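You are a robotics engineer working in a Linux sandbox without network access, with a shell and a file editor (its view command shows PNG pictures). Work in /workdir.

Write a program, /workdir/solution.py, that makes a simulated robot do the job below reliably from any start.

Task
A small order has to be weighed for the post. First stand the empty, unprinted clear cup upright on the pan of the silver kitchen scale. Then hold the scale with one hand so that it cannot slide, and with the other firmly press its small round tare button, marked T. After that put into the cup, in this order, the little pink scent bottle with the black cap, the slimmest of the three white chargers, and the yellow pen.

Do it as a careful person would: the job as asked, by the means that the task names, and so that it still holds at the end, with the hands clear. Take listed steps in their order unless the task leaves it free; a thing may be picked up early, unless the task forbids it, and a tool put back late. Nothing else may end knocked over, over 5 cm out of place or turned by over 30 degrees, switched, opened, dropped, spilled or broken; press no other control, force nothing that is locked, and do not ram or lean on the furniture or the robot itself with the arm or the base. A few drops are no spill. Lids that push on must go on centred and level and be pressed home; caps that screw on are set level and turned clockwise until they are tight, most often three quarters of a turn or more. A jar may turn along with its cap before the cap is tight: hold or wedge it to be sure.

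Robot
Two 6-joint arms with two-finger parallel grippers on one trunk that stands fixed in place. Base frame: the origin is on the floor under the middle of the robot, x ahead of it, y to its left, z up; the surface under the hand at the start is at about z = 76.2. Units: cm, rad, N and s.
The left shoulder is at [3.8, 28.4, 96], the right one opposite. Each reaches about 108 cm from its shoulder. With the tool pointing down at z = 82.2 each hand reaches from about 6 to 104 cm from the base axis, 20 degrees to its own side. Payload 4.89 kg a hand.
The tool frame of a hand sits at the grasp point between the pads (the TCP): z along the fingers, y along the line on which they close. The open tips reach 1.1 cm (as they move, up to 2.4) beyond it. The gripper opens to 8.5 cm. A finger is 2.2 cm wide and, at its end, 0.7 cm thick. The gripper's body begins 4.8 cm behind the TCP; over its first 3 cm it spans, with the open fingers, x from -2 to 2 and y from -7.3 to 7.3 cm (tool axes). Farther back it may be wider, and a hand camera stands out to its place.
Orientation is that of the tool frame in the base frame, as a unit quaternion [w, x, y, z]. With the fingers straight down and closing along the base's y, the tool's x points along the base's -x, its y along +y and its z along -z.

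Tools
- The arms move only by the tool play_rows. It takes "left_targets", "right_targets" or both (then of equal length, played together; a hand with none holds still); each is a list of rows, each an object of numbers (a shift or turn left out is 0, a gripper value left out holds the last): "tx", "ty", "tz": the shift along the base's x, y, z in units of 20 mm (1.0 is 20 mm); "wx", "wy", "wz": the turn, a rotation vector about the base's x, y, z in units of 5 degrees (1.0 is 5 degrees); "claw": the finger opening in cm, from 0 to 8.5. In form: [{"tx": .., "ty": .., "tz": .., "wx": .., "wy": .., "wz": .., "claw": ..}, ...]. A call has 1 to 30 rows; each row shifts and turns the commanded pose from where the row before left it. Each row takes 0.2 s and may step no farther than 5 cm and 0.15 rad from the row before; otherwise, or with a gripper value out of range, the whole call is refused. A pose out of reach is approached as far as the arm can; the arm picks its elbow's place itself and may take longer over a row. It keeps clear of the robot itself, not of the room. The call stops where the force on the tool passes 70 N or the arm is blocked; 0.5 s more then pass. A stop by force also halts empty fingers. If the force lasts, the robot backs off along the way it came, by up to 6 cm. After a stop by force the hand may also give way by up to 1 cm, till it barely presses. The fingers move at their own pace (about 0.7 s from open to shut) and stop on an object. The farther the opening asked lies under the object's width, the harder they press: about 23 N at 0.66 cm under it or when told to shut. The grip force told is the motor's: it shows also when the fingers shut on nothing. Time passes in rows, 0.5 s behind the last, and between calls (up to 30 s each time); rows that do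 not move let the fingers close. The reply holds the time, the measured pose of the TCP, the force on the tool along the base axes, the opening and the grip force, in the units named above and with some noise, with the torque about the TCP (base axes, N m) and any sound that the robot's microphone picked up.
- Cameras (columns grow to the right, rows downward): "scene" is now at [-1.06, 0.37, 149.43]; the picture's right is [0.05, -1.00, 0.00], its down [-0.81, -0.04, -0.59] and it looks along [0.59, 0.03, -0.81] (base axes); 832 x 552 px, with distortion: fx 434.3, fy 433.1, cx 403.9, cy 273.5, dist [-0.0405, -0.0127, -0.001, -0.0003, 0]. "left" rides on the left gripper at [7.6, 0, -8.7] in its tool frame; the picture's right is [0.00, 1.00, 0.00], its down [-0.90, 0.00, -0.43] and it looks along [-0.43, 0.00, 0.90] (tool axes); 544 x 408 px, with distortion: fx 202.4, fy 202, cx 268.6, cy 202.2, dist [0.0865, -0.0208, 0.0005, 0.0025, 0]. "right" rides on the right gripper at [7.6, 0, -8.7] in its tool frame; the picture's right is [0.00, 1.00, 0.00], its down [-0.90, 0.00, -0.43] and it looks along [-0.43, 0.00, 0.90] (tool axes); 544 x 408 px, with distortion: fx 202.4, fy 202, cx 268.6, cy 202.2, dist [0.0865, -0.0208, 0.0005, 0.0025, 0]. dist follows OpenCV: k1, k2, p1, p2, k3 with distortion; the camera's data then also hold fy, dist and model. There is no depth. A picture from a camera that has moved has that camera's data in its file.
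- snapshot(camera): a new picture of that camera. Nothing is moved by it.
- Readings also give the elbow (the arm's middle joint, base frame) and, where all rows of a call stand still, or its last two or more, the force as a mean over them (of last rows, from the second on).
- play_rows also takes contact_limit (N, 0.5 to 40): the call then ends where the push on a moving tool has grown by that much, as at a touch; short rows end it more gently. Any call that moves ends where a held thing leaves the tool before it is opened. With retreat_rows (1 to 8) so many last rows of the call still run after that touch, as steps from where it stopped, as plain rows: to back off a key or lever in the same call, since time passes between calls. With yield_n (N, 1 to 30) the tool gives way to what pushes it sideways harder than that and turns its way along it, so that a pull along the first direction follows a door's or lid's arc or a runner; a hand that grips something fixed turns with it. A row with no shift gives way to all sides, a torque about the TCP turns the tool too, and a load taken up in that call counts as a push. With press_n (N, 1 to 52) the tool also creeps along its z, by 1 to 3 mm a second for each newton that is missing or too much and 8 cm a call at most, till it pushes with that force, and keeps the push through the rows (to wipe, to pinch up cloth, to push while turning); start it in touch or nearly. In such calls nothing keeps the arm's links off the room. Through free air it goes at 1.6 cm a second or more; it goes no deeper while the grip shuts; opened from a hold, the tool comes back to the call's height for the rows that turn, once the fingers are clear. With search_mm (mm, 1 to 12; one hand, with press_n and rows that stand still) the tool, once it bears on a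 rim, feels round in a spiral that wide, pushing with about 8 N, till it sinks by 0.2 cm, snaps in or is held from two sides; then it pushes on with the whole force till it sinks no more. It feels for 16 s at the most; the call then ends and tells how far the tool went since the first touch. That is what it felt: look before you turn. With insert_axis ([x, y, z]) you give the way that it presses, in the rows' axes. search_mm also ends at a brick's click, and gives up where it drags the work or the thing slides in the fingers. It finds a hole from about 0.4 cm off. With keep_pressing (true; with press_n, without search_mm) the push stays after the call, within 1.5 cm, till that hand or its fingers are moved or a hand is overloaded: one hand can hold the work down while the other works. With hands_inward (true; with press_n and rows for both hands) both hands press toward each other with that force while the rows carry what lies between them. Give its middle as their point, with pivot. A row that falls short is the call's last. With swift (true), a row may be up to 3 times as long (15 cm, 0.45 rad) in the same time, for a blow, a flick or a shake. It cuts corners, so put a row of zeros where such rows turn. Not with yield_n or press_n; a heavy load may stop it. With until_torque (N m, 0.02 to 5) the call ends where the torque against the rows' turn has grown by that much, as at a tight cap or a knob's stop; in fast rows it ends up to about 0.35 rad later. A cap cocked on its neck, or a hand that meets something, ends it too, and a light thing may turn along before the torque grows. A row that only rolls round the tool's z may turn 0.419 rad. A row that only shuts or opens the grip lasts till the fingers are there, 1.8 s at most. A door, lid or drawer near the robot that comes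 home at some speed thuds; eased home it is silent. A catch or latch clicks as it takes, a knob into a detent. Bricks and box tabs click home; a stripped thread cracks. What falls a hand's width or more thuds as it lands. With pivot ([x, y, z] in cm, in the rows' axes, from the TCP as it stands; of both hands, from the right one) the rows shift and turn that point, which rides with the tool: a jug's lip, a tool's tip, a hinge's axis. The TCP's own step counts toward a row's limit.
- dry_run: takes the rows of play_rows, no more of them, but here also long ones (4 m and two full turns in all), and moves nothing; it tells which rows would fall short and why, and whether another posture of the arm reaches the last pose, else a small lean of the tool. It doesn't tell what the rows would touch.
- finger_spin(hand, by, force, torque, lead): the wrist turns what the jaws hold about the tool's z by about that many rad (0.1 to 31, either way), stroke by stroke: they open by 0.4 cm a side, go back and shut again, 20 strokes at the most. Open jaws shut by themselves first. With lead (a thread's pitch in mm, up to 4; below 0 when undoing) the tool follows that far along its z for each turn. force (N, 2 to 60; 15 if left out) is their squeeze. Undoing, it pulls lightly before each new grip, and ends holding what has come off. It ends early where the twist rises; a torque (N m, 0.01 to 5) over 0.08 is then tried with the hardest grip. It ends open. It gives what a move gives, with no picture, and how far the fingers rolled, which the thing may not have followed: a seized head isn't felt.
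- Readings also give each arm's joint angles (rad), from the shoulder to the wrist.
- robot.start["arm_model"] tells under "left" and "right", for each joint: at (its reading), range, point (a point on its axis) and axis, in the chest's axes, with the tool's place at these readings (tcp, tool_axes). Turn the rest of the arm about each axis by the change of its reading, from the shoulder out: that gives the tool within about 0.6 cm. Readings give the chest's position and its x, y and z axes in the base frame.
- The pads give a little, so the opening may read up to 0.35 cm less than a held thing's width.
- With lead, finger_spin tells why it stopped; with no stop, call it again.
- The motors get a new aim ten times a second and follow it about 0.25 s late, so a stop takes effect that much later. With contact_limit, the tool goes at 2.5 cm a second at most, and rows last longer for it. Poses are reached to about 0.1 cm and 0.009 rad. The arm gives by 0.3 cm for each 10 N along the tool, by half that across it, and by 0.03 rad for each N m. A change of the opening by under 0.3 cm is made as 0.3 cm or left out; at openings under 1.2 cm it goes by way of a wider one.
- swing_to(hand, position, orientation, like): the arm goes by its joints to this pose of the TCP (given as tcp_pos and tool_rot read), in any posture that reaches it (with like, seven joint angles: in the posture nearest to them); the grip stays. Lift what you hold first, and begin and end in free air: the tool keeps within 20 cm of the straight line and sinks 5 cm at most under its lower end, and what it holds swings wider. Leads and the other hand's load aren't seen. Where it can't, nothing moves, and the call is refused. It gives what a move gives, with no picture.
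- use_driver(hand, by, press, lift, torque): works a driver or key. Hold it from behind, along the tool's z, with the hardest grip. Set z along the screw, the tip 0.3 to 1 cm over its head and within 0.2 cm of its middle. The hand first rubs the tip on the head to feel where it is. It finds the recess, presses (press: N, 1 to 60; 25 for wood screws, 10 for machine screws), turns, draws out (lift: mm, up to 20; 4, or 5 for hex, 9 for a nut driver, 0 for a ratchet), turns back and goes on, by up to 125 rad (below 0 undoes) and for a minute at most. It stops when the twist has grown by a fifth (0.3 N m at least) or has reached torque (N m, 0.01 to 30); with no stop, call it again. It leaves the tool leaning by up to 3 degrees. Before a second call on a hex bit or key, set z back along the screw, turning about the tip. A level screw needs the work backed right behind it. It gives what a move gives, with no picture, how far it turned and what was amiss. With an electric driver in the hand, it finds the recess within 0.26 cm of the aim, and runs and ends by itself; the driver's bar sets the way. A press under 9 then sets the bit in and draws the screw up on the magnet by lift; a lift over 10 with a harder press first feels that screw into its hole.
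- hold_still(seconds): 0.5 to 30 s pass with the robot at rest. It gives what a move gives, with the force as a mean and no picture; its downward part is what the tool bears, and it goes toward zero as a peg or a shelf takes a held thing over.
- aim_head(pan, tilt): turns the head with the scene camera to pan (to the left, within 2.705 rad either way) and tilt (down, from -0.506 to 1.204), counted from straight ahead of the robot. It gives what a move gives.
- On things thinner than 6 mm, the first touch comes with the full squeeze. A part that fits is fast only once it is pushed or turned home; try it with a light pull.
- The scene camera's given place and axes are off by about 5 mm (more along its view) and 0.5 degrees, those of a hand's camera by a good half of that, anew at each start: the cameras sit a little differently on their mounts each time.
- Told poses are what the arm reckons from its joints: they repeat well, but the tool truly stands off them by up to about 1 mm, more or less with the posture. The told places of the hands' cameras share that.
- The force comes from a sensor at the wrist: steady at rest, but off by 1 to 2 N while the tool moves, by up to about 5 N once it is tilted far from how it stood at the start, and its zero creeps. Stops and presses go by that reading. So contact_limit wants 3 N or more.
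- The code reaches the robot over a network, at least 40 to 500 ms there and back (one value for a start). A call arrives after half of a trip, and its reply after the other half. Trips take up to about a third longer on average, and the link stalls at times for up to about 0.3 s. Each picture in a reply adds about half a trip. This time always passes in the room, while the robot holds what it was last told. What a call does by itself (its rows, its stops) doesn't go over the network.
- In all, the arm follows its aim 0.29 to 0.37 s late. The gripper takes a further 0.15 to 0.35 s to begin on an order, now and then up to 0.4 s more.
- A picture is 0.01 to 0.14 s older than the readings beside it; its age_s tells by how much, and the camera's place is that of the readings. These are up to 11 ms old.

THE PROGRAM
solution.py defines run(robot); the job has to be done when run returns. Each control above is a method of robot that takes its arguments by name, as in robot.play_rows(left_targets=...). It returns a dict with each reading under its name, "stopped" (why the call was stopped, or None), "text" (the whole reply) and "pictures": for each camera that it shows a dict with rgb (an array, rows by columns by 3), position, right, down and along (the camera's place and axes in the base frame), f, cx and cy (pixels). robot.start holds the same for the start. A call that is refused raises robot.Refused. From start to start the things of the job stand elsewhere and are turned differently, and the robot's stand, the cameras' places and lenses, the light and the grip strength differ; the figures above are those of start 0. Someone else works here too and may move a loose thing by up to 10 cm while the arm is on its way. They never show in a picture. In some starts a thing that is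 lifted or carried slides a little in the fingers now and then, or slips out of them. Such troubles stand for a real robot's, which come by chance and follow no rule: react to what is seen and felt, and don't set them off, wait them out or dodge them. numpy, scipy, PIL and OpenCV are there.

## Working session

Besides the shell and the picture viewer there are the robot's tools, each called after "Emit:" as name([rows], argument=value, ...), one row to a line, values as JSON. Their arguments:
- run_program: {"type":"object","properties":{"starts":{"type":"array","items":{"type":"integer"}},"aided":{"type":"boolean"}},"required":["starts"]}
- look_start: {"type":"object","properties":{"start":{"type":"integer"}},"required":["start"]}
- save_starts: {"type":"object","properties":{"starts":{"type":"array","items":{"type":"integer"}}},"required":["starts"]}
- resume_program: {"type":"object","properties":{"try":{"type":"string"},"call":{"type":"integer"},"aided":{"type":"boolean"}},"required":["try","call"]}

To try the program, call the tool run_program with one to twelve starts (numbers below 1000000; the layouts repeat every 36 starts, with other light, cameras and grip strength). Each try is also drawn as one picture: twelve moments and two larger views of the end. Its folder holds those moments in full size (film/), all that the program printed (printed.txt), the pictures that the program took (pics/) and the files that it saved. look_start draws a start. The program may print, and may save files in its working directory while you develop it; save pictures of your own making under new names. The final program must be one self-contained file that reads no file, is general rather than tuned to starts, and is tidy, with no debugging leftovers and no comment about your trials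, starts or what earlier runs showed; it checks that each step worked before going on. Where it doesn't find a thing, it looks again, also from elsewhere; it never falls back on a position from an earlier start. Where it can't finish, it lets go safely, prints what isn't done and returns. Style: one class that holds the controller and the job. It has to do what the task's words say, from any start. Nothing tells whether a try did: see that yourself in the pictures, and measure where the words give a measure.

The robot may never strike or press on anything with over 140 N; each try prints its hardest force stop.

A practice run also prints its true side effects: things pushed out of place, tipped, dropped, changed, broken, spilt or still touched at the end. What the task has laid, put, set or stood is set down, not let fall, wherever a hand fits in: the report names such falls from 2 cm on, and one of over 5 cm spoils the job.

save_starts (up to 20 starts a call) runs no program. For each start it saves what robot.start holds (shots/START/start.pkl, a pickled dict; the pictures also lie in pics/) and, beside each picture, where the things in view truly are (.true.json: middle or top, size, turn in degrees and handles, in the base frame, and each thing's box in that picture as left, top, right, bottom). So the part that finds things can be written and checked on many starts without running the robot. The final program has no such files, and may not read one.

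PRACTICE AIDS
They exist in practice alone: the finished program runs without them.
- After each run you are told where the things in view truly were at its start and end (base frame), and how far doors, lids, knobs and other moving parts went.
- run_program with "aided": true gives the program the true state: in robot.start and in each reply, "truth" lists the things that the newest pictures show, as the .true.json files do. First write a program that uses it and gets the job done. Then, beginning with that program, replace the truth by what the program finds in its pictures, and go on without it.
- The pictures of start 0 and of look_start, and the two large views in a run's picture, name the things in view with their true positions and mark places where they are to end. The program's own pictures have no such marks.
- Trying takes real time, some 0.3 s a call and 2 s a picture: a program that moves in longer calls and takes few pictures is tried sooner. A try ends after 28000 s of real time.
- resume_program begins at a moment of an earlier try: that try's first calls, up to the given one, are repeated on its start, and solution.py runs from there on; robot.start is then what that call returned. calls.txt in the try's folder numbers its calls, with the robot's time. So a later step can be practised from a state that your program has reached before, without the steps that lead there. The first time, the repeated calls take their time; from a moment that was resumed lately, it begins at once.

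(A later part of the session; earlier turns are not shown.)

```bash
cd /workdir; ls; ls dev tools runs; cat dev/aided1.py
```

```text
dev
pics
runs
shots
solution.py
start0
tools
view
dev:
aided1.py
data.py
mounts.pkl
vis0.py
vis1.py
vis2.py
vis3.py
vis4.py

runs:
003_start0
004_start0
005_start0
006_start0
007_start0
008_start0
009_start0
010_start0
010_start1
010_start17
010_start4
011_start0
011_start1
011_start17
011_start2
011_start3
011_start4
011_start6
011_start8

tools:
base.py
cam.py
mont.py
tags.py
truth.py
import itertools, pickle
import cv2
import numpy as np
from scipy.spatial.transform import Rotation

UP = np.array([0.0, 0.0, 1.0])
TABLE = 76.2
CRUISE = 105.0
SIDE = {"left": 1, "right": -1}
OTHER = {"left": "right", "right": "left"}
LOG = open('log.txt', 'w')
def log(*a):
    LOG.write(' '.join(str(np.round(x, 2).tolist()) if isinstance(x, (np.ndarray, float)) else str(x) for x in a) + '\n'); LOG.flush()
def unit(v): return v / np.linalg.norm(v)
def turn(v): return Rotation.from_rotvec(v).as_matrix()
def flat(a): return np.array([np.cos(np.radians(a)), np.sin(np.radians(a)), 0])
def facing(h, t=0, r=0): return Rotation.from_euler("ZYX", [h, -t, r], degrees=True).as_matrix() @ np.diag([-1.0, 1, -1])

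class Job:
    def __init__(s, robot):
        s.robot = robot; s.state = robot.start; s.T = {}; s.note(robot.start)
    def note(s, o):
        for t in o.get('truth', []):
            n = t['name']
            if n in ('gum packet',): continue
            c = np.array(t.get('centre', t.get('top')), float)
            if n in s.T and (np.linalg.norm(c - s.T[n]['c']) > 0.3):
                log('      TRUTH', n, s.T[n]['c'], '->', c, t.get('yaw'), t.get('tilt'))
            s.T[n] = dict(t, c=c)
    def pose(s, h):
        w, x, y, z = s.state[h + "_tool_rot"]
        return np.array(s.state[h + "_tcp_pos"], float), Rotation.from_quat([x, y, z, w]).as_matrix()
    def arm(s, h, p, R):
        base = np.array([6, 42 * SIDE[h], 96.0]); wrist = p - 24.2 * R[:, 2]; d = wrist - base
        sweep = np.arctan2(d[1], d[0]) + SIDE[h] * np.arcsin(min(1, 13.4 / np.hypot(d[0], d[1])))
        out = flat(np.degrees(sweep)); across = np.cross(UP, out)
        link = unit(np.cross(R[:, 2], across)); bend = wrist - 10 * link
        twist = np.arctan2(np.cross(R[:, 0], link) @ -R[:, 2], -R[:, 0] @ link)
        a, b = (bend - base) @ out, (bend - base)[2]; span = np.hypot(a, b)
        rise = np.arctan2(b, a) + np.arccos(np.clip((42.5 ** 2 + span ** 2 - 39.2 ** 2) / (85 * span), -1, 1))
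        elbow = base + 42.5 * (np.cos(rise) * out + np.sin(rise) * UP); end = base + a * out + b * UP
        balls = np.concatenate([np.linspace(elbow, end, 8), np.linspace(end, bend, 3), np.linspace(bend, wrist, 3)])
        ok = 16 < span < 80.3 and abs(twist) < 2.9
        return dict(ok=ok, span=span, sweep=sweep, twist=twist, balls=np.c_[balls, np.full(len(balls), 6.0)])
    def hand_balls(s, w):
        tip = 2.4 - 0.016 * w * w
        b = []
        for k in (-1, 1):
            b += [(x, k * (w / 2 + .35), tip - .35, .35) for x in (-.75, 0, .75)]
            b += [(x, k * (w / 2 + .65), z, .6) for x in (-.5, .5) for z in (tip - 1.2, tip - 2.2, tip - 3.2)]
            for t in np.linspace(0, 1, 4):
                b += [(x * (.1 + .5 * t), k * ((1 - t) * (w / 2 + 1.9) + t * (5 + .15 * w)), (1 - t) * (tip - 5.1) - t * (6.2 + .3 * w), 1.15) for x in (-1, 1)]
            b += [(0, 2.5 * k, -7, 2), (-3.6, 1.5 * k, -10, 2), (8.1, k, -9.8, 2)]
        b += [(0, 0, z, 4) for z in (-11, -14, -17, -20)] + [(5, 0, -11, 2)]
        return np.array(b)
    def body(s, h, p, R, w):
        b = s.hand_balls(w); b[:, :3] = b[:, :3] @ R.T + p
        return np.concatenate([b, s.arm(h, p, R)['balls']])
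    def rows(s, h, p0, R0, p1, R1, step):
        a0, a1 = s.arm(h, p0, R0), s.arm(h, p1, R1)
        want = a1['twist'] + a1['sweep'] - a0['twist'] - a0['sweep']
        yaw = np.arctan2(R1[1, 1], R1[0, 1]) - np.arctan2(R0[1, 1], R0[0, 1])
        yaw += 2 * np.pi * round((want - yaw) / (2 * np.pi))
        rest = Rotation.from_matrix(turn(-yaw * UP) @ R1 @ R0.T).as_rotvec()
        n = int(max(1, np.ceil(np.linalg.norm(p1 - p0) / step), np.ceil(np.hypot(yaw, np.linalg.norm(rest)) / .125)))
        Rs = [turn(t * yaw * UP) @ turn(t * rest) for t in np.linspace(0, 1, n + 1)]
        return [dict(zip(("tx", "ty", "tz", "wx", "wy", "wz"), map(float, np.r_[(p1 - p0) / 2 / n, Rotation.from_matrix(b @ a.T).as_rotvec(degrees=True) / 5]))) for a, b in zip(Rs, Rs[1:])]
    def play(s, h, rows, **k):
        for i in range(0, len(rows), 30):
            s.state = s.robot.play_rows(**{h + "_targets": rows[i:i + 30]}, **k)
            if s.state["stopped"]: break
        return s.state["stopped"]
    def move(s, h, p, R=None, claw=None, step=4.0, **k):
        p0, R0 = s.pose(h); p = np.array(p, float)
        rows = s.rows(h, p0, R0, p, R0 if R is None else R, step)
        if claw is not None: rows[0]['claw'] = claw
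        st = s.play(h, rows, **k)
        e = np.linalg.norm(s.pose(h)[0] - p)
        log('move', h, p, 'err %.2f' % e, 'F', s.state[h + '_wrist_force'], 'w', s.state[h + '_opening'], 't', s.state['time_s'], st or '')
        return st
    def travel(s, h, p, R, claw=None, z=CRUISE):
        p0, R0 = s.pose(h); p = np.array(p, float)
        if p0[2] < z - .5:
            if s.move(h, [p0[0], p0[1], z]): return 1
        if s.move(h, [p[0], p[1], max(z, p[2])], R, claw): return 1
        if p[2] < z: return s.move(h, p, R)
    def grip(s, h, c):
        s.play(h, [{'claw': c}, {}, {}]); log('grip', h, c, s.state[h + '_opening'], s.state[h + '_grip_force'], s.state[h + '_wrist_force'], s.state['stopped'])
        return s.state[h + '_opening']
    def snap(s, c, tag=''):
        o = s.robot.snapshot(camera=c); log('   snap', c, tag); s.note(o); return o['pictures'][c]
    def park(s, h): s.travel(h, [38, 42 * SIDE[h], 112], facing(0), 8.5)
    def aim(s, h, target, heading, tilt, z=CRUISE):
        "hand pose whose camera sees the target well above the fingers"
        R = facing(heading, tilt); d = unit(R @ [-.2, 0, 1]); eye = R @ [7.6, 0, -8.7]
        return target + d * (z + eye[2] - target[2]) / d[2] - eye, R
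    def triplet(s, h, target, heading, tilt, z=CRUISE, tag=''):
        p, R = s.aim(h, target, heading, tilt, z)
        s.travel(h, p - 3 * R[:, 1], R, 8.5); s.snap(h, tag + ' a')
        s.move(h, p + 3 * R[:, 1], R); s.snap(h, tag + ' b')
        s.move(h, p - 5 * flat(heading), R); s.snap(h, tag + ' c')
    def survey(s):
        s.park('right')
        for p, hd, t in (([64, 8, 108], 55, 10), ([72, 26, 110], 0, 20), ([66, 40, 108], -55, 10), ([66, 28, 106], -110, 0)):
            s.move('left', p, facing(hd, t)); s.snap('left', 'survey')
        s.park('left'); s.snap('scene', 'survey')
        for p, hd, t in (([50, -32, 106], 60, 10), ([50, -18, 104], 0, 20), ([56, -6, 104], -60, 15), ([54, -20, 104], -115, 0)):
            s.move('right', p, facing(hd, t)); s.snap('right', 'survey')
    def C(s, n): return s.T[n]['c'].copy()
    def cup(s):
        h = 'right'
        for attempt in range(4):
            sc = s.C('kitchen scale'); p, R = s.aim(h, sc, np.degrees(np.arctan2(sc[1] + 42, sc[0] - 6)), 10, 100); s.travel(h, p, R, 8.5, 100); s.snap(h, 'scale')
            c = s.C('plain clear cup'); goal = s.C('kitchen scale pan')
            if c[2] < 82: raise RuntimeError('cup fallen')
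            rim = c + 6.7 * UP; best = None
            for az in range(0, 360, 15):
                for k in (1, -1):
                    for t in (0, 15):
                        R = turn(np.radians(6.5) * np.cross(UP, flat(az))) @ facing(az + 90 * k, t)
                        p = rim + 4.9 * flat(az) - UP
                        a = s.arm(h, p + 8 * UP, R); b = s.arm(h, p - c + goal + 12 * UP, R)
                        if a['ok'] and b['ok']:
                            cost = abs(a['twist']) + abs(b['twist']) + t / 5
                            if best is None or cost < best[0]: best = cost, az, R
            _, az, R = best; log('cup az', az)
            s.travel(h, rim + 7 * UP + 4.9 * flat(az), R, 4.0, 100); s.snap(h, 'cup hover')
            if np.linalg.norm(s.C('plain clear cup') - c) > .5: continue
            s.move(h, rim + 4.9 * flat(az) - UP, R, step=1.5, contact_limit=4); s.snap(h, 'cup at')
            if not .12 < s.grip(h, 0) < 1.2:
                s.grip(h, 4); s.move(h, s.pose(h)[0] + 10 * UP); s.snap('scene'); continue
            p = s.pose(h)[0]
            st = s.move(h, p + 5 * UP, step=1.5); s.snap(h, 'cup lifted')
            if not st:
                st = s.move(h, [goal[0] + p[0] - c[0], goal[1] + p[1] - c[1], p[2] + 5], step=3); s.snap(h, 'cup over'); s.snap('scene')
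            if not st:
                off = s.C('kitchen scale pan') - goal; log('off', off, s.T['plain clear cup'].get('tilt'))
                if np.linalg.norm(off[:2]) > .5: s.move(h, s.pose(h)[0] + [off[0], off[1], 0])
                s.move(h, s.pose(h)[0] - 4.2 * UP, step=.5, contact_limit=3)
            s.grip(h, 3); s.move(h, s.pose(h)[0] + 9 * UP, step=2); s.snap(h, 'cup placed'); s.park(h); s.snap('scene')
            if np.linalg.norm((s.C('kitchen scale pan') - s.C('plain clear cup'))[:2]) < 2: return
    def tare(s):
        sc = s.C('kitchen scale'); yaw = s.T['kitchen scale']['yaw']; cup = s.C('plain clear cup')
        ex, ey = flat(yaw), flat(yaw + 90); sc[2] = 78
        button = sc + 5.4 * ex - 8.7 * ey + .3 * UP; hold = sc - 6.3 * ex - 8.7 * ey
        log('button', button, s.C('kitchen scale tare button'))
        def options(h, spot):
            out = []
            for hd in range(0, 360, 20):
                for t in (15, 25, -15, -25):
                    R = facing(hd, t); p = spot - R @ [np.sign(t), 0, 2.4]
                    a, a2 = s.arm(h, p, R), s.arm(h, p + 20 * UP, R)
                    if not (a['ok'] and a2['ok']): continue
                    b = s.body(h, p, R, 0)
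                    gap = min((np.hypot(np.maximum(np.hypot(*(b[:, :2] - cup[:2]).T) - 5.3, 0), np.maximum(b[:, 2] - 91.4, 0)) - b[:, 3]).min(), (np.hypot(b[:, 0], b[:, 1]) - b[:, 3] - 10).min())
                    if gap > 2: out.append((p, R, b, gap, abs(a['twist']) * .4 + (t < 0) * .5 + abs(t) * .03))
            return out
        best = None
        for holder in SIDE:
            for a, b in itertools.product(options(holder, hold), options(OTHER[holder], button)):
                gap = (np.linalg.norm(a[2][:, None, :3] - b[2][:, :3], axis=2) - a[2][:, None, 3] - b[2][:, 3]).min()
                score = min(gap, 8) + min(a[3], 5) + min(b[3], 5) - a[4] - b[4]
                if best is None or score > best[0]: best = score, holder, a, b, gap
        _, h, a, b, gap = best; g = OTHER[h]; log('tare plan', h, gap, a[3], b[3], a[1][:, 2], b[1][:, 2])
        s.park('right')
        s.travel(h, a[0] + 10 * UP, a[1], 0, 100); s.snap(h, 'hold hover')
        s.move(h, a[0] + 1.5 * UP, a[1]); s.move(h, a[0] - UP, step=.4, contact_limit=4)
        s.play(h, [{}] * 6, press_n=14, insert_axis=[0, 0, -1], keep_pressing=True); log('hold', s.state[h + '_wrist_force'], s.state['stopped'])
        s.travel(g, b[0] + 8 * UP, b[1], 0, 100); s.snap(g, 'press hover')
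        s.move(g, b[0] + 1.5 * UP, b[1]); s.move(g, b[0] - UP, step=.4, contact_limit=4)
        s.play(g, [{}] * 8, press_n=22, insert_axis=[0, 0, -1]); log('press', s.state[g + '_wrist_force'], s.state[h + '_wrist_force'], s.state['stopped'])
        s.move(g, b[0] + 8 * UP, step=2); s.robot.hold_still(seconds=1.5); s.snap(g, 'pressed')
        s.move(h, a[0] + 10 * UP, step=2); s.snap(h, 'released'); s.park(g); s.park(h); s.snap('scene', 'tared')
    def desk(s): return s.T['slim white charger']['yaw'] - 180
    def carry(s, h, R, z, offset, depth, width):
        cup = s.C('plain clear cup'); p = s.pose(h)[0]
        goal = np.array([cup[0], cup[1], z]) + offset
        st = s.move(h, [p[0], p[1], z], step=3)
        st = st or s.move(h, goal, R, step=3); s.snap(h, 'over cup')
        if st or s.state[h + '_opening'] < width - .6: return False
        if np.linalg.norm(cup - s.C('plain clear cup')) > .5:
            cup = s.C('plain clear cup'); goal = np.array([cup[0], cup[1], z]) + offset; s.move(h, goal, R)
        goal[2] = 91.4 - depth
        s.move(h, goal + 3 * UP, step=2, contact_limit=4) or s.move(h, goal, step=.6, contact_limit=3); s.snap(h, 'in cup')
        s.grip(h, width + .6); s.move(h, goal + 14 * UP, step=2); s.snap(h, 'released')
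        return True
    def reachable(s, h, tilt, z):
        cup = s.C('plain clear cup'); cup[2] = z
        hd = np.degrees(np.arctan2(cup[1] - 42, cup[0] - 6))
        for t in (tilt, 10, 20, 30):
            if s.arm(h, cup, facing(hd, t))['ok']: return hd, t
    def item(s, name):
        h = 'left'; desk = s.desk0
        for attempt in range(3):
            c = s.C(name)
            if c[2] < 70: break
            if name == 'pink scent bottle':
                s.triplet(h, c, desk - 25, 20, tag=name); c = s.C(name)
                R = facing(desk - 70, 20); p = c + 3.3 * UP - 2.3 * R[:, 2]; w = 4.5; out = -R[:, 2]; lift = UP
            elif name == 'slim white charger':
                s.triplet(h, c, desk, 0, 98, tag=name); c = s.C(name)
                yaw = s.T[name]['yaw'] - 90; yaw = (yaw + 90) % 180 - 90 + 0.01 if abs((yaw + 180) % 360 - 180) > 136 else yaw
                R = facing(yaw); p = c + 1.5 * UP; w = 7.0; out = lift = UP
            else:
                s.triplet(h, c + 5 * UP, desk + 25, 25, tag=name); c = s.C(name)
                ax = turn(np.radians(desk) * UP) @ unit(np.array([.117, -.19, .975]))
                y = unit(np.cross(ax, flat(desk + 29))); z = turn(-np.radians(35) * y) @ -ax; R = np.c_[np.cross(y, z), y, z]
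                p = c + 5.2 * ax - 1.8 * z; w = 3.0; out = -z; lift = ax
            if (s.T[name].get('tilt') or 0) > 30 and name != 'slim white charger': log('FALLEN', s.T[name]); s.snap('scene'); return
            s.travel(h, p + out * (CRUISE - p[2]) / out[2], R, w); s.snap(h, 'hover far')
            if np.linalg.norm(s.C(name) - c) > .4: continue
            s.move(h, p + 7 * out, R, step=2, contact_limit=5); s.snap(h, 'hover near')
            if np.linalg.norm(s.C(name) - c) > .4: s.move(h, p + 20 * out); continue
            s.move(h, p, R, step=.7, contact_limit=4); s.snap(h, 'at')
            width = s.grip(h, 0)
            if width < .5: s.grip(h, w); s.move(h, p + 20 * out); s.snap('scene'); continue
            st = s.move(h, s.pose(h)[0] + 4 * lift, step=1); s.snap(h, 'lifted')
            if st or s.state[h + '_opening'] < width - .6: s.move(h, p + 20 * out, claw=w); s.snap('scene'); continue
            if name == 'yellow pen':
                st = s.move(h, s.pose(h)[0] + 9 * lift, step=1.5); hd, t = s.reachable(h, 35, 108)
                ok = not st and s.carry(h, facing(hd, t), 108, -1.8 * facing(hd, t)[:, 2] * [1, 1, 0] + 1.5 * flat(hd + 90), -1.0, width)
            elif name == 'pink scent bottle':
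                st = s.move(h, s.pose(h)[0] + 22 * unit(UP + out), step=2); hd, t = s.reachable(h, 20, 108)
                ok = not st and s.carry(h, facing(hd, t), 108, .8 * flat(hd), 1.5, width)
            else:
                hd, t = s.reachable(h, 0, 100)
                ok = s.carry(h, facing(hd, t), 100, -.5 * flat(hd), .6, width)
            s.park(h); s.snap('scene', 'after')
            if ok: return
    def work(s):
        s.survey(); s.desk0 = (s.desk() + 180) % 360 - 180
        s.cup(); s.tare()
        for n in ('pink scent bottle', 'slim white charger', 'yellow pen'): s.item(n)
        s.park('left'); s.snap('scene', 'end')

def run(robot):
    try: Job(robot).work()
    except Exception:
        import traceback; log(traceback.format_exc()); print(traceback.format_exc()[-400:])
```

```bash
cd /workdir; for f in dev/vis0.py dev/data.py dev/vis1.py dev/vis2.py dev/vis3.py dev/vis4.py; do echo "#### $f"; cat $f; done
```

```text
#### dev/vis0.py
import sys; sys.path.insert(0,'/workdir/tools')
import numpy as np, cv2, json, itertools, time
from scipy.optimize import least_squares, minimize
from scipy.spatial.transform import Rotation
from tags import tags
import cam
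UP=np.array([0,0,1.]); TABLE=76.2
def unit(v): return v/np.linalg.norm(v,axis=-1,keepdims=True)
def turn(v): return Rotation.from_rotvec(v).as_matrix()
def flat(a): return np.array([np.cos(np.radians(a)), np.sin(np.radians(a)), 0])
def make(f,mount=np.zeros(6),w=8.5):
    p=cam.load(f); K=np.array([[p['f'],0,p['cx']],[0,p['fy'],p['cy']],[0,0,1]]); h,wd=p['rgb'].shape[:2]
    m=cv2.initUndistortRectifyMap(K,p['dist'],None,K,(wd,h),cv2.CV_32FC1)
    rgb=cv2.remap(p['rgb'],*m,cv2.INTER_CUBIC,borderMode=cv2.BORDER_REPLICATE)
    ok=(m[0]>0)&(m[0]<wd-1)&(m[1]>0)&(m[1]<h-1)
    if 'scene' not in f: ok&=(m[1]<226)|((m[1]<335)&(abs(m[0]-p['cx'])<8*w-3))
    v=dict(rgb=rgb,ok=ok,K=K,axes0=np.array([p['right'],p['down'],p['along']]),eye0=p['position'],name=f)
    return mounted(v,mount)
def mounted(v,m):
    return dict(v,eye=v['eye0']+m[:3]@v['axes0'],axes=turn(m[3:])@v['axes0'])
def project(v,X):
    q=(X-v['eye'])@(v['K']@v['axes']).T; return q[...,:2]/np.maximum(q[...,2:],1e-3)
def rays(v,uv):
    uv=np.asarray(uv,float); return unit(np.concatenate([uv,np.ones(uv.shape[:-1]+(1,))],-1)@np.linalg.inv(v['K']).T@v['axes'])
def calibrate(views,verbose=False):
    sift=cv2.SIFT_create(1500,contrastThreshold=.02)
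    F=[]
    for v in views:
        g=(255*(cv2.cvtColor(v['rgb'],cv2.COLOR_RGB2GRAY)/255)**.7).astype(np.uint8)
        k,d=sift.detectAndCompute(g,cv2.erode(v['ok'].astype(np.uint8),np.ones((9,9)))); F.append((np.array([x.pt for x in k])-.25,d))
    pairs=[]
    for i,j in itertools.combinations(range(len(views)),2):
        m=[(a.queryIdx,a.trainIdx) for a,b in cv2.BFMatcher().knnMatch(F[i][1],F[j][1],k=2) if a.distance<.75*b.distance]
        if m: m=np.array(m); pairs.append((i,j,F[i][0][m[:,0]],F[j][0][m[:,1]]))
    def gaps(x):
        V=[mounted(v,x) for v in views]; out=[]
        for i,j,a,b in pairs:
            n=unit(np.cross(V[j]['eye']-V[i]['eye'],rays(V[i],a))); out.append(200*(n*rays(V[j],b)).sum(1))
        return np.concatenate(out)
    x=np.zeros(6); sig=np.array([.3,.3,.3,.005,.005,.005])
    for gate in (6,1.5):
        keep=abs(gaps(x))<gate
        r=least_squares(lambda x:np.r_[gaps(x)[keep],.4*x/sig],x,loss='soft_l1',f_scale=.4,x_scale=sig); x=r.x
    if verbose: print(keep.sum(),len(keep),'rms %.2f'%np.std(gaps(x)[keep]),(x*[1,1,1,57,57,57]).round(2),'sd',(.4*np.sqrt(np.diag(np.linalg.inv(r.jac.T@r.jac)))*[1,1,1,57,57,57]).round(2))
    return x
RUNS=['011_start%d'%s for s in (0,1,2,3,4,6,8,17)]
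if __name__=='__main__':
    M={}
    for run in RUNS:
        T=tags(run)
        for h in ('left','right'):
            V=[make(f'/workdir/runs/{run}/pics/000_{h}')]+[make(f) for f,c,t in T if c==h and t=='survey']
            t=time.time(); print(run,h,end=' '); M[run,h]=calibrate(V,True)
    import pickle; pickle.dump(M,open('/workdir/dev/mounts.pkl','wb')); print(time.time()-t)
#### dev/data.py
from vis0 import *
import pickle
from truth import truth
M=pickle.load(open('/workdir/dev/mounts.pkl','rb'))
def T(s):
    if s==3: return dict(cup=np.array([49.8,-24.7,82.9]),scale=np.array([34.0,10.6,77.1]),yaw=16,bottle=np.array([88.4,42.2,79.2]),charger=np.array([64.7,34.1,79.6]),pen=np.array([97.5,34.9,84.4]),desk=0,axis=unit(np.array([.117,-.19,.975])))
    t=truth(s); g=lambda n:np.array(t[n]['centre'])
    d=(t['slim white charger']['yaw']-180+180)%360-180
    return dict(cup=g('plain clear cup'),scale=g('kitchen scale'),yaw=t['kitchen scale']['yaw'],bottle=g('pink scent bottle'),charger=g('slim white charger'),pen=g('yellow pen'),desk=d,axis=turn(np.radians(d)*UP)@unit(np.array([.117,-.19,.975])))
def views(run,pred):
    return [make(f,M.get((run,c),np.zeros(6))) for f,c,t in tags(run) if pred(c,t)]
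#### dev/vis1.py
from data import *
from scipy import ndimage
def balance(views):
    px=np.concatenate([cv2.blur(v['rgb'],(3,3))[v['ok']][::7] for v in views]).astype(float)+4
    px=px[px.max(1)>50]; tint=np.log(px[:,[0,2]]/px[:,1:2]); c=np.array([.65,-.35])
    for _ in range(8):
        near=np.linalg.norm(tint-c,axis=1)<.2; c=tint[near].mean(0)
    return (np.exp([.62-c[0],0,-.32-c[1]])/np.median(px[near,1])).astype(np.float32)   # wood green -> 1
def cue(v,name):
    if name not in v:
        r,g,b=np.moveaxis((cv2.GaussianBlur(v['rgb'].astype(np.float32),(0,0),.5)+4)*v['gain'],2,0)
        red,blue=np.log(r/g),np.log(b/g)
        bell=lambda x,m,s:1/(1+((x-m)/s)**4)
        v[name]={'pink':lambda:bell(red,.37,.15)*bell(blue,.16,.13)*np.clip(g*4-1.2,0,1),
          'yellow':lambda:np.clip((g-b)/g/.75,0,1)*bell((r-g)/np.maximum(g-b,.01),.18,.22)*np.clip(g*1.5-.9,0,1),
          'white':lambda:np.clip(np.log(np.minimum(np.minimum(r,g),b)*2)/2.1,0,1.2),
          'blue':lambda:np.log(b*2)/2.1,
          'dark':lambda:np.clip(np.log(1.9/np.maximum(np.maximum(r,g),b))/1.1,0,1),
          'grey':lambda:np.clip((.45-(r-b)/(r+b)*1.0)/.35,0,1)*np.clip((.42-red)/.3,0,1)}[name]().astype(np.float32)
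    return v[name]
def sample(im,uv,fill=0):
    uv=np.asarray(uv,np.float32); m=uv.reshape(-1,uv.shape[-2],2)
    return cv2.remap(im,m,None,cv2.INTER_LINEAR,borderValue=fill).reshape(uv.shape[:-1])
def rod(r,z0,z1): return np.array([(r*np.cos(a),r*np.sin(a),z) for a in np.arange(12)*np.pi/6 for z in (z0,z1)])
def block(half,centre=(0,0,0),r=0):
    c=np.array(list(itertools.product((-1,1),repeat=3)))
    return np.concatenate([c*(np.array(half)-r*(1-e)) for e in np.eye(3)]+[c*(np.array(half)-.42*r)])+centre if r else c*half+np.array(centre,float)
THINGS={'bottle':dict(parts=[(rod(1.25,-3,3),'pink',1),(rod(1.2,3,5.2),'dark',.5)],r=1.25,cue='pink'),
 'pen':dict(parts=[(rod(.56,-2.35,2.35),'yellow',1),(rod(.5,-6,-2.35),'white',.35)],r=.55,cue='yellow'),
 'charger':dict(parts=[(block((1,1.3,2.2),r=.35),'white',1)]+[(block((.3,.06,.75),(0,y,3.05)),'white',.15) for y in (-.63,.63)],r=1.3,cue='white')}
SOFT=dict(pink=.8,yellow=.8,white=.15,dark=.4,grey=.6)
def match(view,parts,c,R,reach):
    hulls=[]
    for pts,name,w in parts:
        X=pts@R.T+c; uv=project(view,X); h=uv[cv2.convexHull(uv.astype(np.float32),returnPoints=False)[:,0]]
        e=np.concatenate([h[1:],h[:1]])-h; L=np.hypot(*e.T)+1e-9; n=e[:,::-1]*[1,-1]/L[:,None]
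        hulls.append((np.linalg.norm(X.mean(0)-view['eye']),h,e,L,n,name,w))
    tot=seen=0
    for far,h,e,L,n,name,w in hulls:
        s=np.cumsum(L); t=(np.arange(48)+.5)/48*s[-1]; i=np.searchsorted(s,t); p=h[i]+e[i]*(1-(s[i]-t)/L[i])[:,None]
        thin=((h*n).sum(1)@L)/2/s[-1]; d=max(1.1,reach*view['K'][0,0]/far)
        q=np.stack([p-min(d,thin)*n[i],p+d*n[i],p-thin*n[i]])
        use=sample(view['okf'],q[1:2])[0]>.5
        for f2,h2,_,_,n2,name2,_ in hulls:
            if f2<far and name2!=name: use&=(q[0]@n2.T-(h2*n2).sum(1)).max(1)>0
        a,b,m=sample(cue(view,name),q); k=SOFT[name]; x=a-b
        tot+=w*((.7*(1+k)*x/(abs(x)+k)+.3*np.minimum(m,.8)/.8)@use)/48; seen+=w*use.sum()/48
    return tot,seen
def score(views,parts,c,R,reach=0):
    t,s=np.sum([match(v,parts,c,R,reach) for v in views],0); return t/(s+.3*sum(p[2] for p in parts))*(1+.3/len(views))
def fit(views,parts,c,R,stages=(.4,0),free=6,n=220):
    for reach in stages:
        st=(.15+reach)*np.array([1,1,1,.5,.5,.5])[:free]
        pose=lambda x:(c+x[:3],R@turn(np.r_[x[3:],[0]*(6-free)]))
        r=minimize(lambda x:-score(views,parts,*pose(x),reach),np.zeros(free),method='Nelder-Mead',options=dict(initial_simplex=np.r_[np.zeros((1,free)),np.diag(st)],maxfev=n,xatol=.02,fatol=.002))
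        c,R=pose(r.x)
    return -r.fun,c,R
def spots(views,thing,lo,hi,n=6,step=.6):
    grid=np.stack(np.meshgrid(*[np.arange(a,b,step,dtype=np.float32) for a,b in zip(lo,hi)],indexing='ij'),-1)
    tot=0; cnt=0
    for v in views:
        im=cue(v,thing['cue']); r=thing['r']*v['K'][0,0]/((v['eye'][2]-TABLE-4)/-v['axes'][2,2])
        disc=lambda k:cv2.getStructuringElement(cv2.MORPH_ELLIPSE,(int(k)|1,)*2)
        core=cv2.morphologyEx(cv2.blur(im,(3,3)),cv2.MORPH_OPEN,disc(1.2*r)); im=core-cv2.morphologyEx(core,cv2.MORPH_OPEN,disc(4.5*r))
        im=cv2.GaussianBlur(im,(0,0),.7*r)
        uv=project(v,grid); ok=sample(v['okf'],uv); tot=tot+np.sqrt(sample(im,uv))*ok; cnt=cnt+ok
    vol=tot/np.maximum(cnt+.5,3); out=[]
    for _ in range(n):
        i=np.unravel_index(vol.argmax(),vol.shape); out.append((vol[i],grid[i].astype(float)))
        vol[tuple(slice(max(0,k-m),k+m+1) for k,m in zip(i,(4,4,9)))]=0
    return out
def frame(z,x):
    y=unit(np.cross(z,x)); return np.c_[np.cross(y,z),y,z]
def guesses(name):
    G=[frame(flat(a),UP) for a in range(0,360,30)]
    if name=='charger': return G+[R@turn([0,0,np.pi/2]) for R in G]
    return G+[np.eye(3)]+[frame(unit(UP+k*flat(a)),UP) for a in range(0,360,60) for k in (.3,1)]
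def find(views,name,lo,hi,n=6,keep=3):
    th=THINGS[name]; C=[]
    for s,c in spots(views,th,lo,hi,n):
        G=sorted(((score(views,th['parts'],c,R,.5),k,R) for k,R in enumerate(guesses(name))),key=lambda g:-g[0])
        C.append((G[0][0],c,G[0][2],s))
    C.sort(key=lambda g:-g[0]); out=[]
    for s0,c,R,s in C[:keep]:
        f=fit(views,th['parts'],c,R,free=6 if name=='charger' else 5)
        R2=f[2]@np.diag([1,-1,-1]); s2=score(views,th['parts'],f[1],R2)
        if s2>f[0]: f=fit(views,th['parts'],f[1],R2,(0,),free=6 if name=='charger' else 5)
        out.append(f+(s,s0))
    return sorted(out,key=lambda g:-g[0])
G={}
def V(run,pred):
    vs=[]
    for f,c,t in tags(run):
        if pred(c,t):
            if (run,c) not in G: G[run,c]=balance(views(run,lambda cc,tt:cc==c and tt=='survey'))
            v=make(f,M.get((run,c),np.zeros(6))); v['gain']=G[run,c]; v['okf']=v['ok'].astype(np.float32); v['tag']=t; vs.append(v)
    return vs
def want(t,name):
    return {'bottle':(t['bottle'],UP),'pen':(t['pen']+5.4*t['axis'],t['axis']),'charger':(t['charger']+.8*flat(t['desk']),-flat(t['desk']))}[name]
def show(res,c0,ax): return ' | '.join('%.2f(%.2f,%.2f) %s %s'%(r[0],r[3],r[4],(r[1]-c0).round(1).tolist(),int(np.degrees(np.arccos(r[2][:,2]@ax)))) for r in res)
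if __name__=='__main__':
  for name,tag in (('bottle','pink scent bottle'),('charger','slim white charger'),('pen','yellow pen')):
    for run in RUNS:
        t=T(int(run.split('start')[1])); c0,ax=want(t,name); t0=time.time()
        if sys.argv[1]=='survey': res=find(V(run,lambda c,g:c=='left' and g=='survey'),name,(30,-30,TABLE+.5),(110,70,96),10)
        else: res=find(V(run,lambda c,g:g.startswith(tag))[:3],name,[c0[0]-14,c0[1]-14,TABLE+.5],[c0[0]+14,c0[1]+14,96])
        print(name,run[9:],'%.1fs'%(time.time()-t0),show(res,c0,ax))
#### dev/vis2.py
from vis1 import *
def cloud(views):
    def detail(v):
        g=np.log(cv2.GaussianBlur(v['rgb'].astype(np.float32),(0,0),.7)+25); return g-cv2.GaussianBlur(g,(0,0),3)
    def plane(v,z):
        P=v['K']@v['axes']; return np.c_[P[:,:2],P@(z*UP-v['eye'])]
    ref=views[0]; D=[detail(v) for v in views]; size=ref['ok'].shape[::-1]
    zs=np.arange(TABLE-1.2,min(102,ref['eye'][2]-7),.4); win=lambda x:cv2.blur(x,(7,7))
    dot=lambda a,b:win((a*b).sum(2)); e0=dot(D[0],D[0]); S=[]
    for z in zs:
        s=[]
        for v,d in zip(views[1:],D[1:]):
            H=plane(v,z)@np.linalg.inv(plane(ref,z)); w=cv2.warpPerspective(d*v['okf'][...,None],H,size,flags=cv2.INTER_LINEAR|cv2.WARP_INVERSE_MAP)
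            s.append(2*dot(D[0],w)/(e0+dot(w,w)+2e-4))
        S.append(np.minimum(*s)*.5+(s[0]+s[1])*.25)
    S=np.array(S); k=S.argmax(0); best=S.max(0)
    S[abs(np.arange(len(zs))[:,None,None]-k)<5]=-1
    good=(best>.7)&(best-S.max(0)>.12)&(cv2.erode(ref['okf'],np.ones((7,7)))>0)&((D[0]**2).sum(2)>.4*e0)
    v,u=np.nonzero(good); d=rays(ref,np.c_[u,v]); P=ref['eye']+d*((zs[k[good]]-ref['eye'][2])/d[:,2])[:,None]
    from scipy.spatial import cKDTree
    return P[cKDTree(P).query(P,12)[0][:,-1]<.7]
def draw(P,c,marks=(),h=22,k=10):
    im=np.zeros((2*h*k,2*h*k,3),np.uint8); P=P[np.argsort(P[:,2])]
    col=cv2.applyColorMap(np.clip((P[:,2]-75)/25*255,0,255).astype(np.uint8),cv2.COLORMAP_TURBO)[:,0]
    px=lambda p:(int((c[1]+h-p[1])*k),int((c[0]+h-p[0])*k))
    for p,cc in zip(P,col): cv2.circle(im,px(p),1,cc.tolist(),-1)
    for p,r in marks: cv2.circle(im,px(p),int(r*k),(255,255,255),1)
    return im
if __name__=='__main__':
    rows=[]
    for run in ('011_start3','011_start1'):
        t=T(int(run[9:])); row=[]
        for name,tag in (('bottle','pink scent bottle'),('charger','slim white charger'),('pen','yellow pen')):
            t0=time.time(); P=cloud(V(run,lambda c,g:g.startswith(tag))[:3]); print(len(P),time.time()-t0)
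            b=t['bottle']; row.append(draw(P,want(t,name)[0],[(b,1.25),(b+[-2.7,-5.2,0],2.5),(b+[7.3,-4.9,0],4.1),(t['charger'],2)]))
        rows.append(np.hstack(row))
    cv2.imwrite('../view/a.png',np.vstack(rows))
#### dev/vis3.py
from vis1 import *
def ring(views,centres,R,radius=5.3,gap=.45):
    a=np.arange(48)*np.pi/24; e=np.c_[np.cos(a),np.sin(a)]@R[:,:2].T; tot=cnt=0
    for v in views:
        p=project(v,(centres[:,None]+radius*e).astype(np.float32)); t=np.roll(p,1,1)-np.roll(p,-1,1)
        d=np.maximum(2.2,gap*v['K'][0,0]/((centres-v['eye'])@v['axes'][2]))[:,None,None]*unit(t[...,::-1]*[1,-1])
        im=cue(v,'blue'); m,i,o=sample(im,p),sample(im,p-d),sample(im,p+d); ok=sample(v['okf'],p)
        x=np.maximum(abs(m-(i+o)/2)-.3*abs(i-o),0); rough=sum(abs(np.roll(k,1,1)-np.roll(k,-1,1)) for k in (m,i,o))
        tot=tot+(x/(x+.02+.5*rough)*ok*np.clip(m*5-1.2,0,1)).sum(1); cnt=cnt+ok.sum(1)
    return tot/np.maximum(cnt,28*len(views))
def rings(views,lo,hi,z,step=.3,R=np.eye(3),n=3):
    g=np.stack(np.meshgrid(np.arange(lo[0],hi[0],step),np.arange(lo[1],hi[1],step),[z]),-1).reshape(-1,3)
    s=np.concatenate([ring(views,g[i:i+5000],R) for i in range(0,len(g),5000)]); out=[]
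    for _ in range(n):
        k=s.argmax(); out.append((s[k],g[k])); s[np.linalg.norm(g-g[k],axis=1)<4]=0
    return out
def start_view(s,c='scene'):
    v=make(f'/workdir/shots/{s}/pics/000_{c}'); v['gain']=balance([v]); v['okf']=v['ok'].astype(np.float32); return v
if __name__=='__main__':
    for run in RUNS:
        t=T(int(run[9:])); v=V(run,lambda c,g:g in('cup hover',))[-1:]+V(run,lambda c,g:g in('cup at',))[-1:]
        if run=='011_start4': continue
        r=minimize(lambda x:-ring(v,x[None,:3],np.eye(3),x[3])[0],np.r_[t['cup']+6.55*UP,5.1],method='Nelder-Mead',options=dict(initial_simplex=np.r_[t['cup']+6.55*UP,5.1]+np.r_[np.zeros((1,4)),np.eye(4)*.1]))
        out=[run,round(-r.fun,2),(r.x-np.r_[t['cup'],0]).round(2)]
        pan=t['scale']+1.8*flat(t['yaw']+90)
        for tag in ('cup placed','over cup','tared'):
            q=rings(V(run,lambda c,g:g==tag)[:1],pan-12,pan+12,91.35,.2,n=2); out+=[tag,round(q[0][0],2),(q[0][1]-pan)[:2].round(1),round(q[1][0],2)]
        print(*out)
    for s in range(36):
        t0=time.time(); q=rings([start_view(s)],(15,-75),(110,60),89.55,.35); tr=truth(s).get('plain clear cup')
        print(s,'%.2f %.2f'%(q[0][0],q[1][0]),(q[0][1][:2]-(tr['centre'][:2] if tr else 0)).round(1),end='; ')
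    print(time.time()-t0)
#### dev/vis4.py
from vis3 import *
import vis1
def plate(hx,hy,r,zs):
    a=np.arange(16)*np.pi/8+np.pi/16
    return np.array([(np.sign(c)*(hx-r)+r*c,np.sign(s)*(hy-r)+r*s,z) for c,s in zip(np.cos(a),np.sin(a)) for z in zs])
SC=[(plate(8.5,11,2,(-.3,0)),'grey',1),(rod(1.0,0,.3)+[5.4,-8.7,0],'ink',.4),(block((2.9,1.3,0),(-.9,-8.7,0)),'green',.3)]
vis1.SOFT.update(ink=.15,green=.4)
def extra(v):
    r,g,b=np.moveaxis((cv2.GaussianBlur(v['rgb'].astype(np.float32),(0,0),.5)+4)*v['gain'],2,0)
    v['ink']=(1-cue(v,'white')).astype(np.float32); v['green']=np.clip(np.log(g/r)/.08+.3,0,1).astype(np.float32)
    return v
def fit3(views,parts,c,yaw,stages=(.8,.25,0)):
    x=np.r_[c[:2],yaw]
    for reach in stages:
        r=minimize(lambda x:-score(views,parts,np.r_[x[:2],78],turn(x[2]*UP),reach),x,method='Nelder-Mead',options=dict(initial_simplex=x+np.r_[np.zeros((1,3)),np.diag([1,1,.1])*(.15+reach)],maxfev=120,xatol=.005,fatol=.002)); x=r.x
    return -r.fun,np.r_[x[:2],78],x[2]
def scale(views,lo,hi):
    g=np.stack(np.meshgrid(np.arange(lo[0],hi[0],.5),np.arange(lo[1],hi[1],.5),[78],indexing='ij'),-1)[:,:,0]
    top=sum(sample(cue(v,'grey')*v['okf'],project(v,g)) for v in views)/(sum(sample(v['okf'],project(v,g)) for v in views)+.01)
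    k=np.stack(np.meshgrid(*[np.arange(-16,16.1,.5)]*2,[0],indexing='ij'),-1)[:,:,0]; yaws=np.radians(np.arange(0,180,6)); S=[]
    for a in yaws:
        d=np.max(abs(k@turn(a*UP))[...,:2]-[8.5,11],-1); i,e,o=d<-2,(d<0)&(d>=-2),(d>0)&(d<2)
        S.append(cv2.filter2D(top,-1,(.5*i/i.sum()+.5*e/e.sum()-.7*o/o.sum()).astype(np.float32)))
    S=np.array(S); out=[]
    for _ in range(4):
        a,i,j=np.unravel_index(S.argmax(),S.shape); s0=S[a,i,j]; S[:,max(0,i-10):i+10,max(0,j-10):j+10]=-1
        out+=[fit3(views,SC,g[i,j],yaws[a]+k)+(s0,) for k in (0,np.pi)]
    return sorted(out,key=lambda f:-f[0])
def rep(o,c,yaw): 
    b=o[0]; return '%.2f %s %.1f (%.2f; flip %.2f other %.2f)'%(b[0],(b[1]-c)[:2].round(2),(np.degrees(b[2])-yaw+180)%360-180,b[3],max([f[0] for f in o[1:] if np.linalg.norm(f[1]-b[1])<4 and np.cos(f[2]-b[2])<0]+[0]),max([f[0] for f in o if np.linalg.norm(f[1]-b[1])>=4]+[0]))
if __name__=='__main__':
    for s in range(36):
        t0=time.time(); o=scale([extra(start_view(s))],(5,-75),(110,50)); tr=truth(s).get('kitchen scale')
        print(s,rep(o,np.array(tr['centre'] if tr else [0,0,0]),tr['yaw'] if tr else 0))
    print(time.time()-t0)
    for run in RUNS:
        t=T(int(run[9:]))
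        for tag in ('scale','cup over','hold hover','press hover'):
            v=extra(V(run,lambda c,g:g==tag)[0]); print(run[9:],tag,rep(scale([v],t['scale']-28,t['scale']+28),t['scale'],t['yaw']))
```

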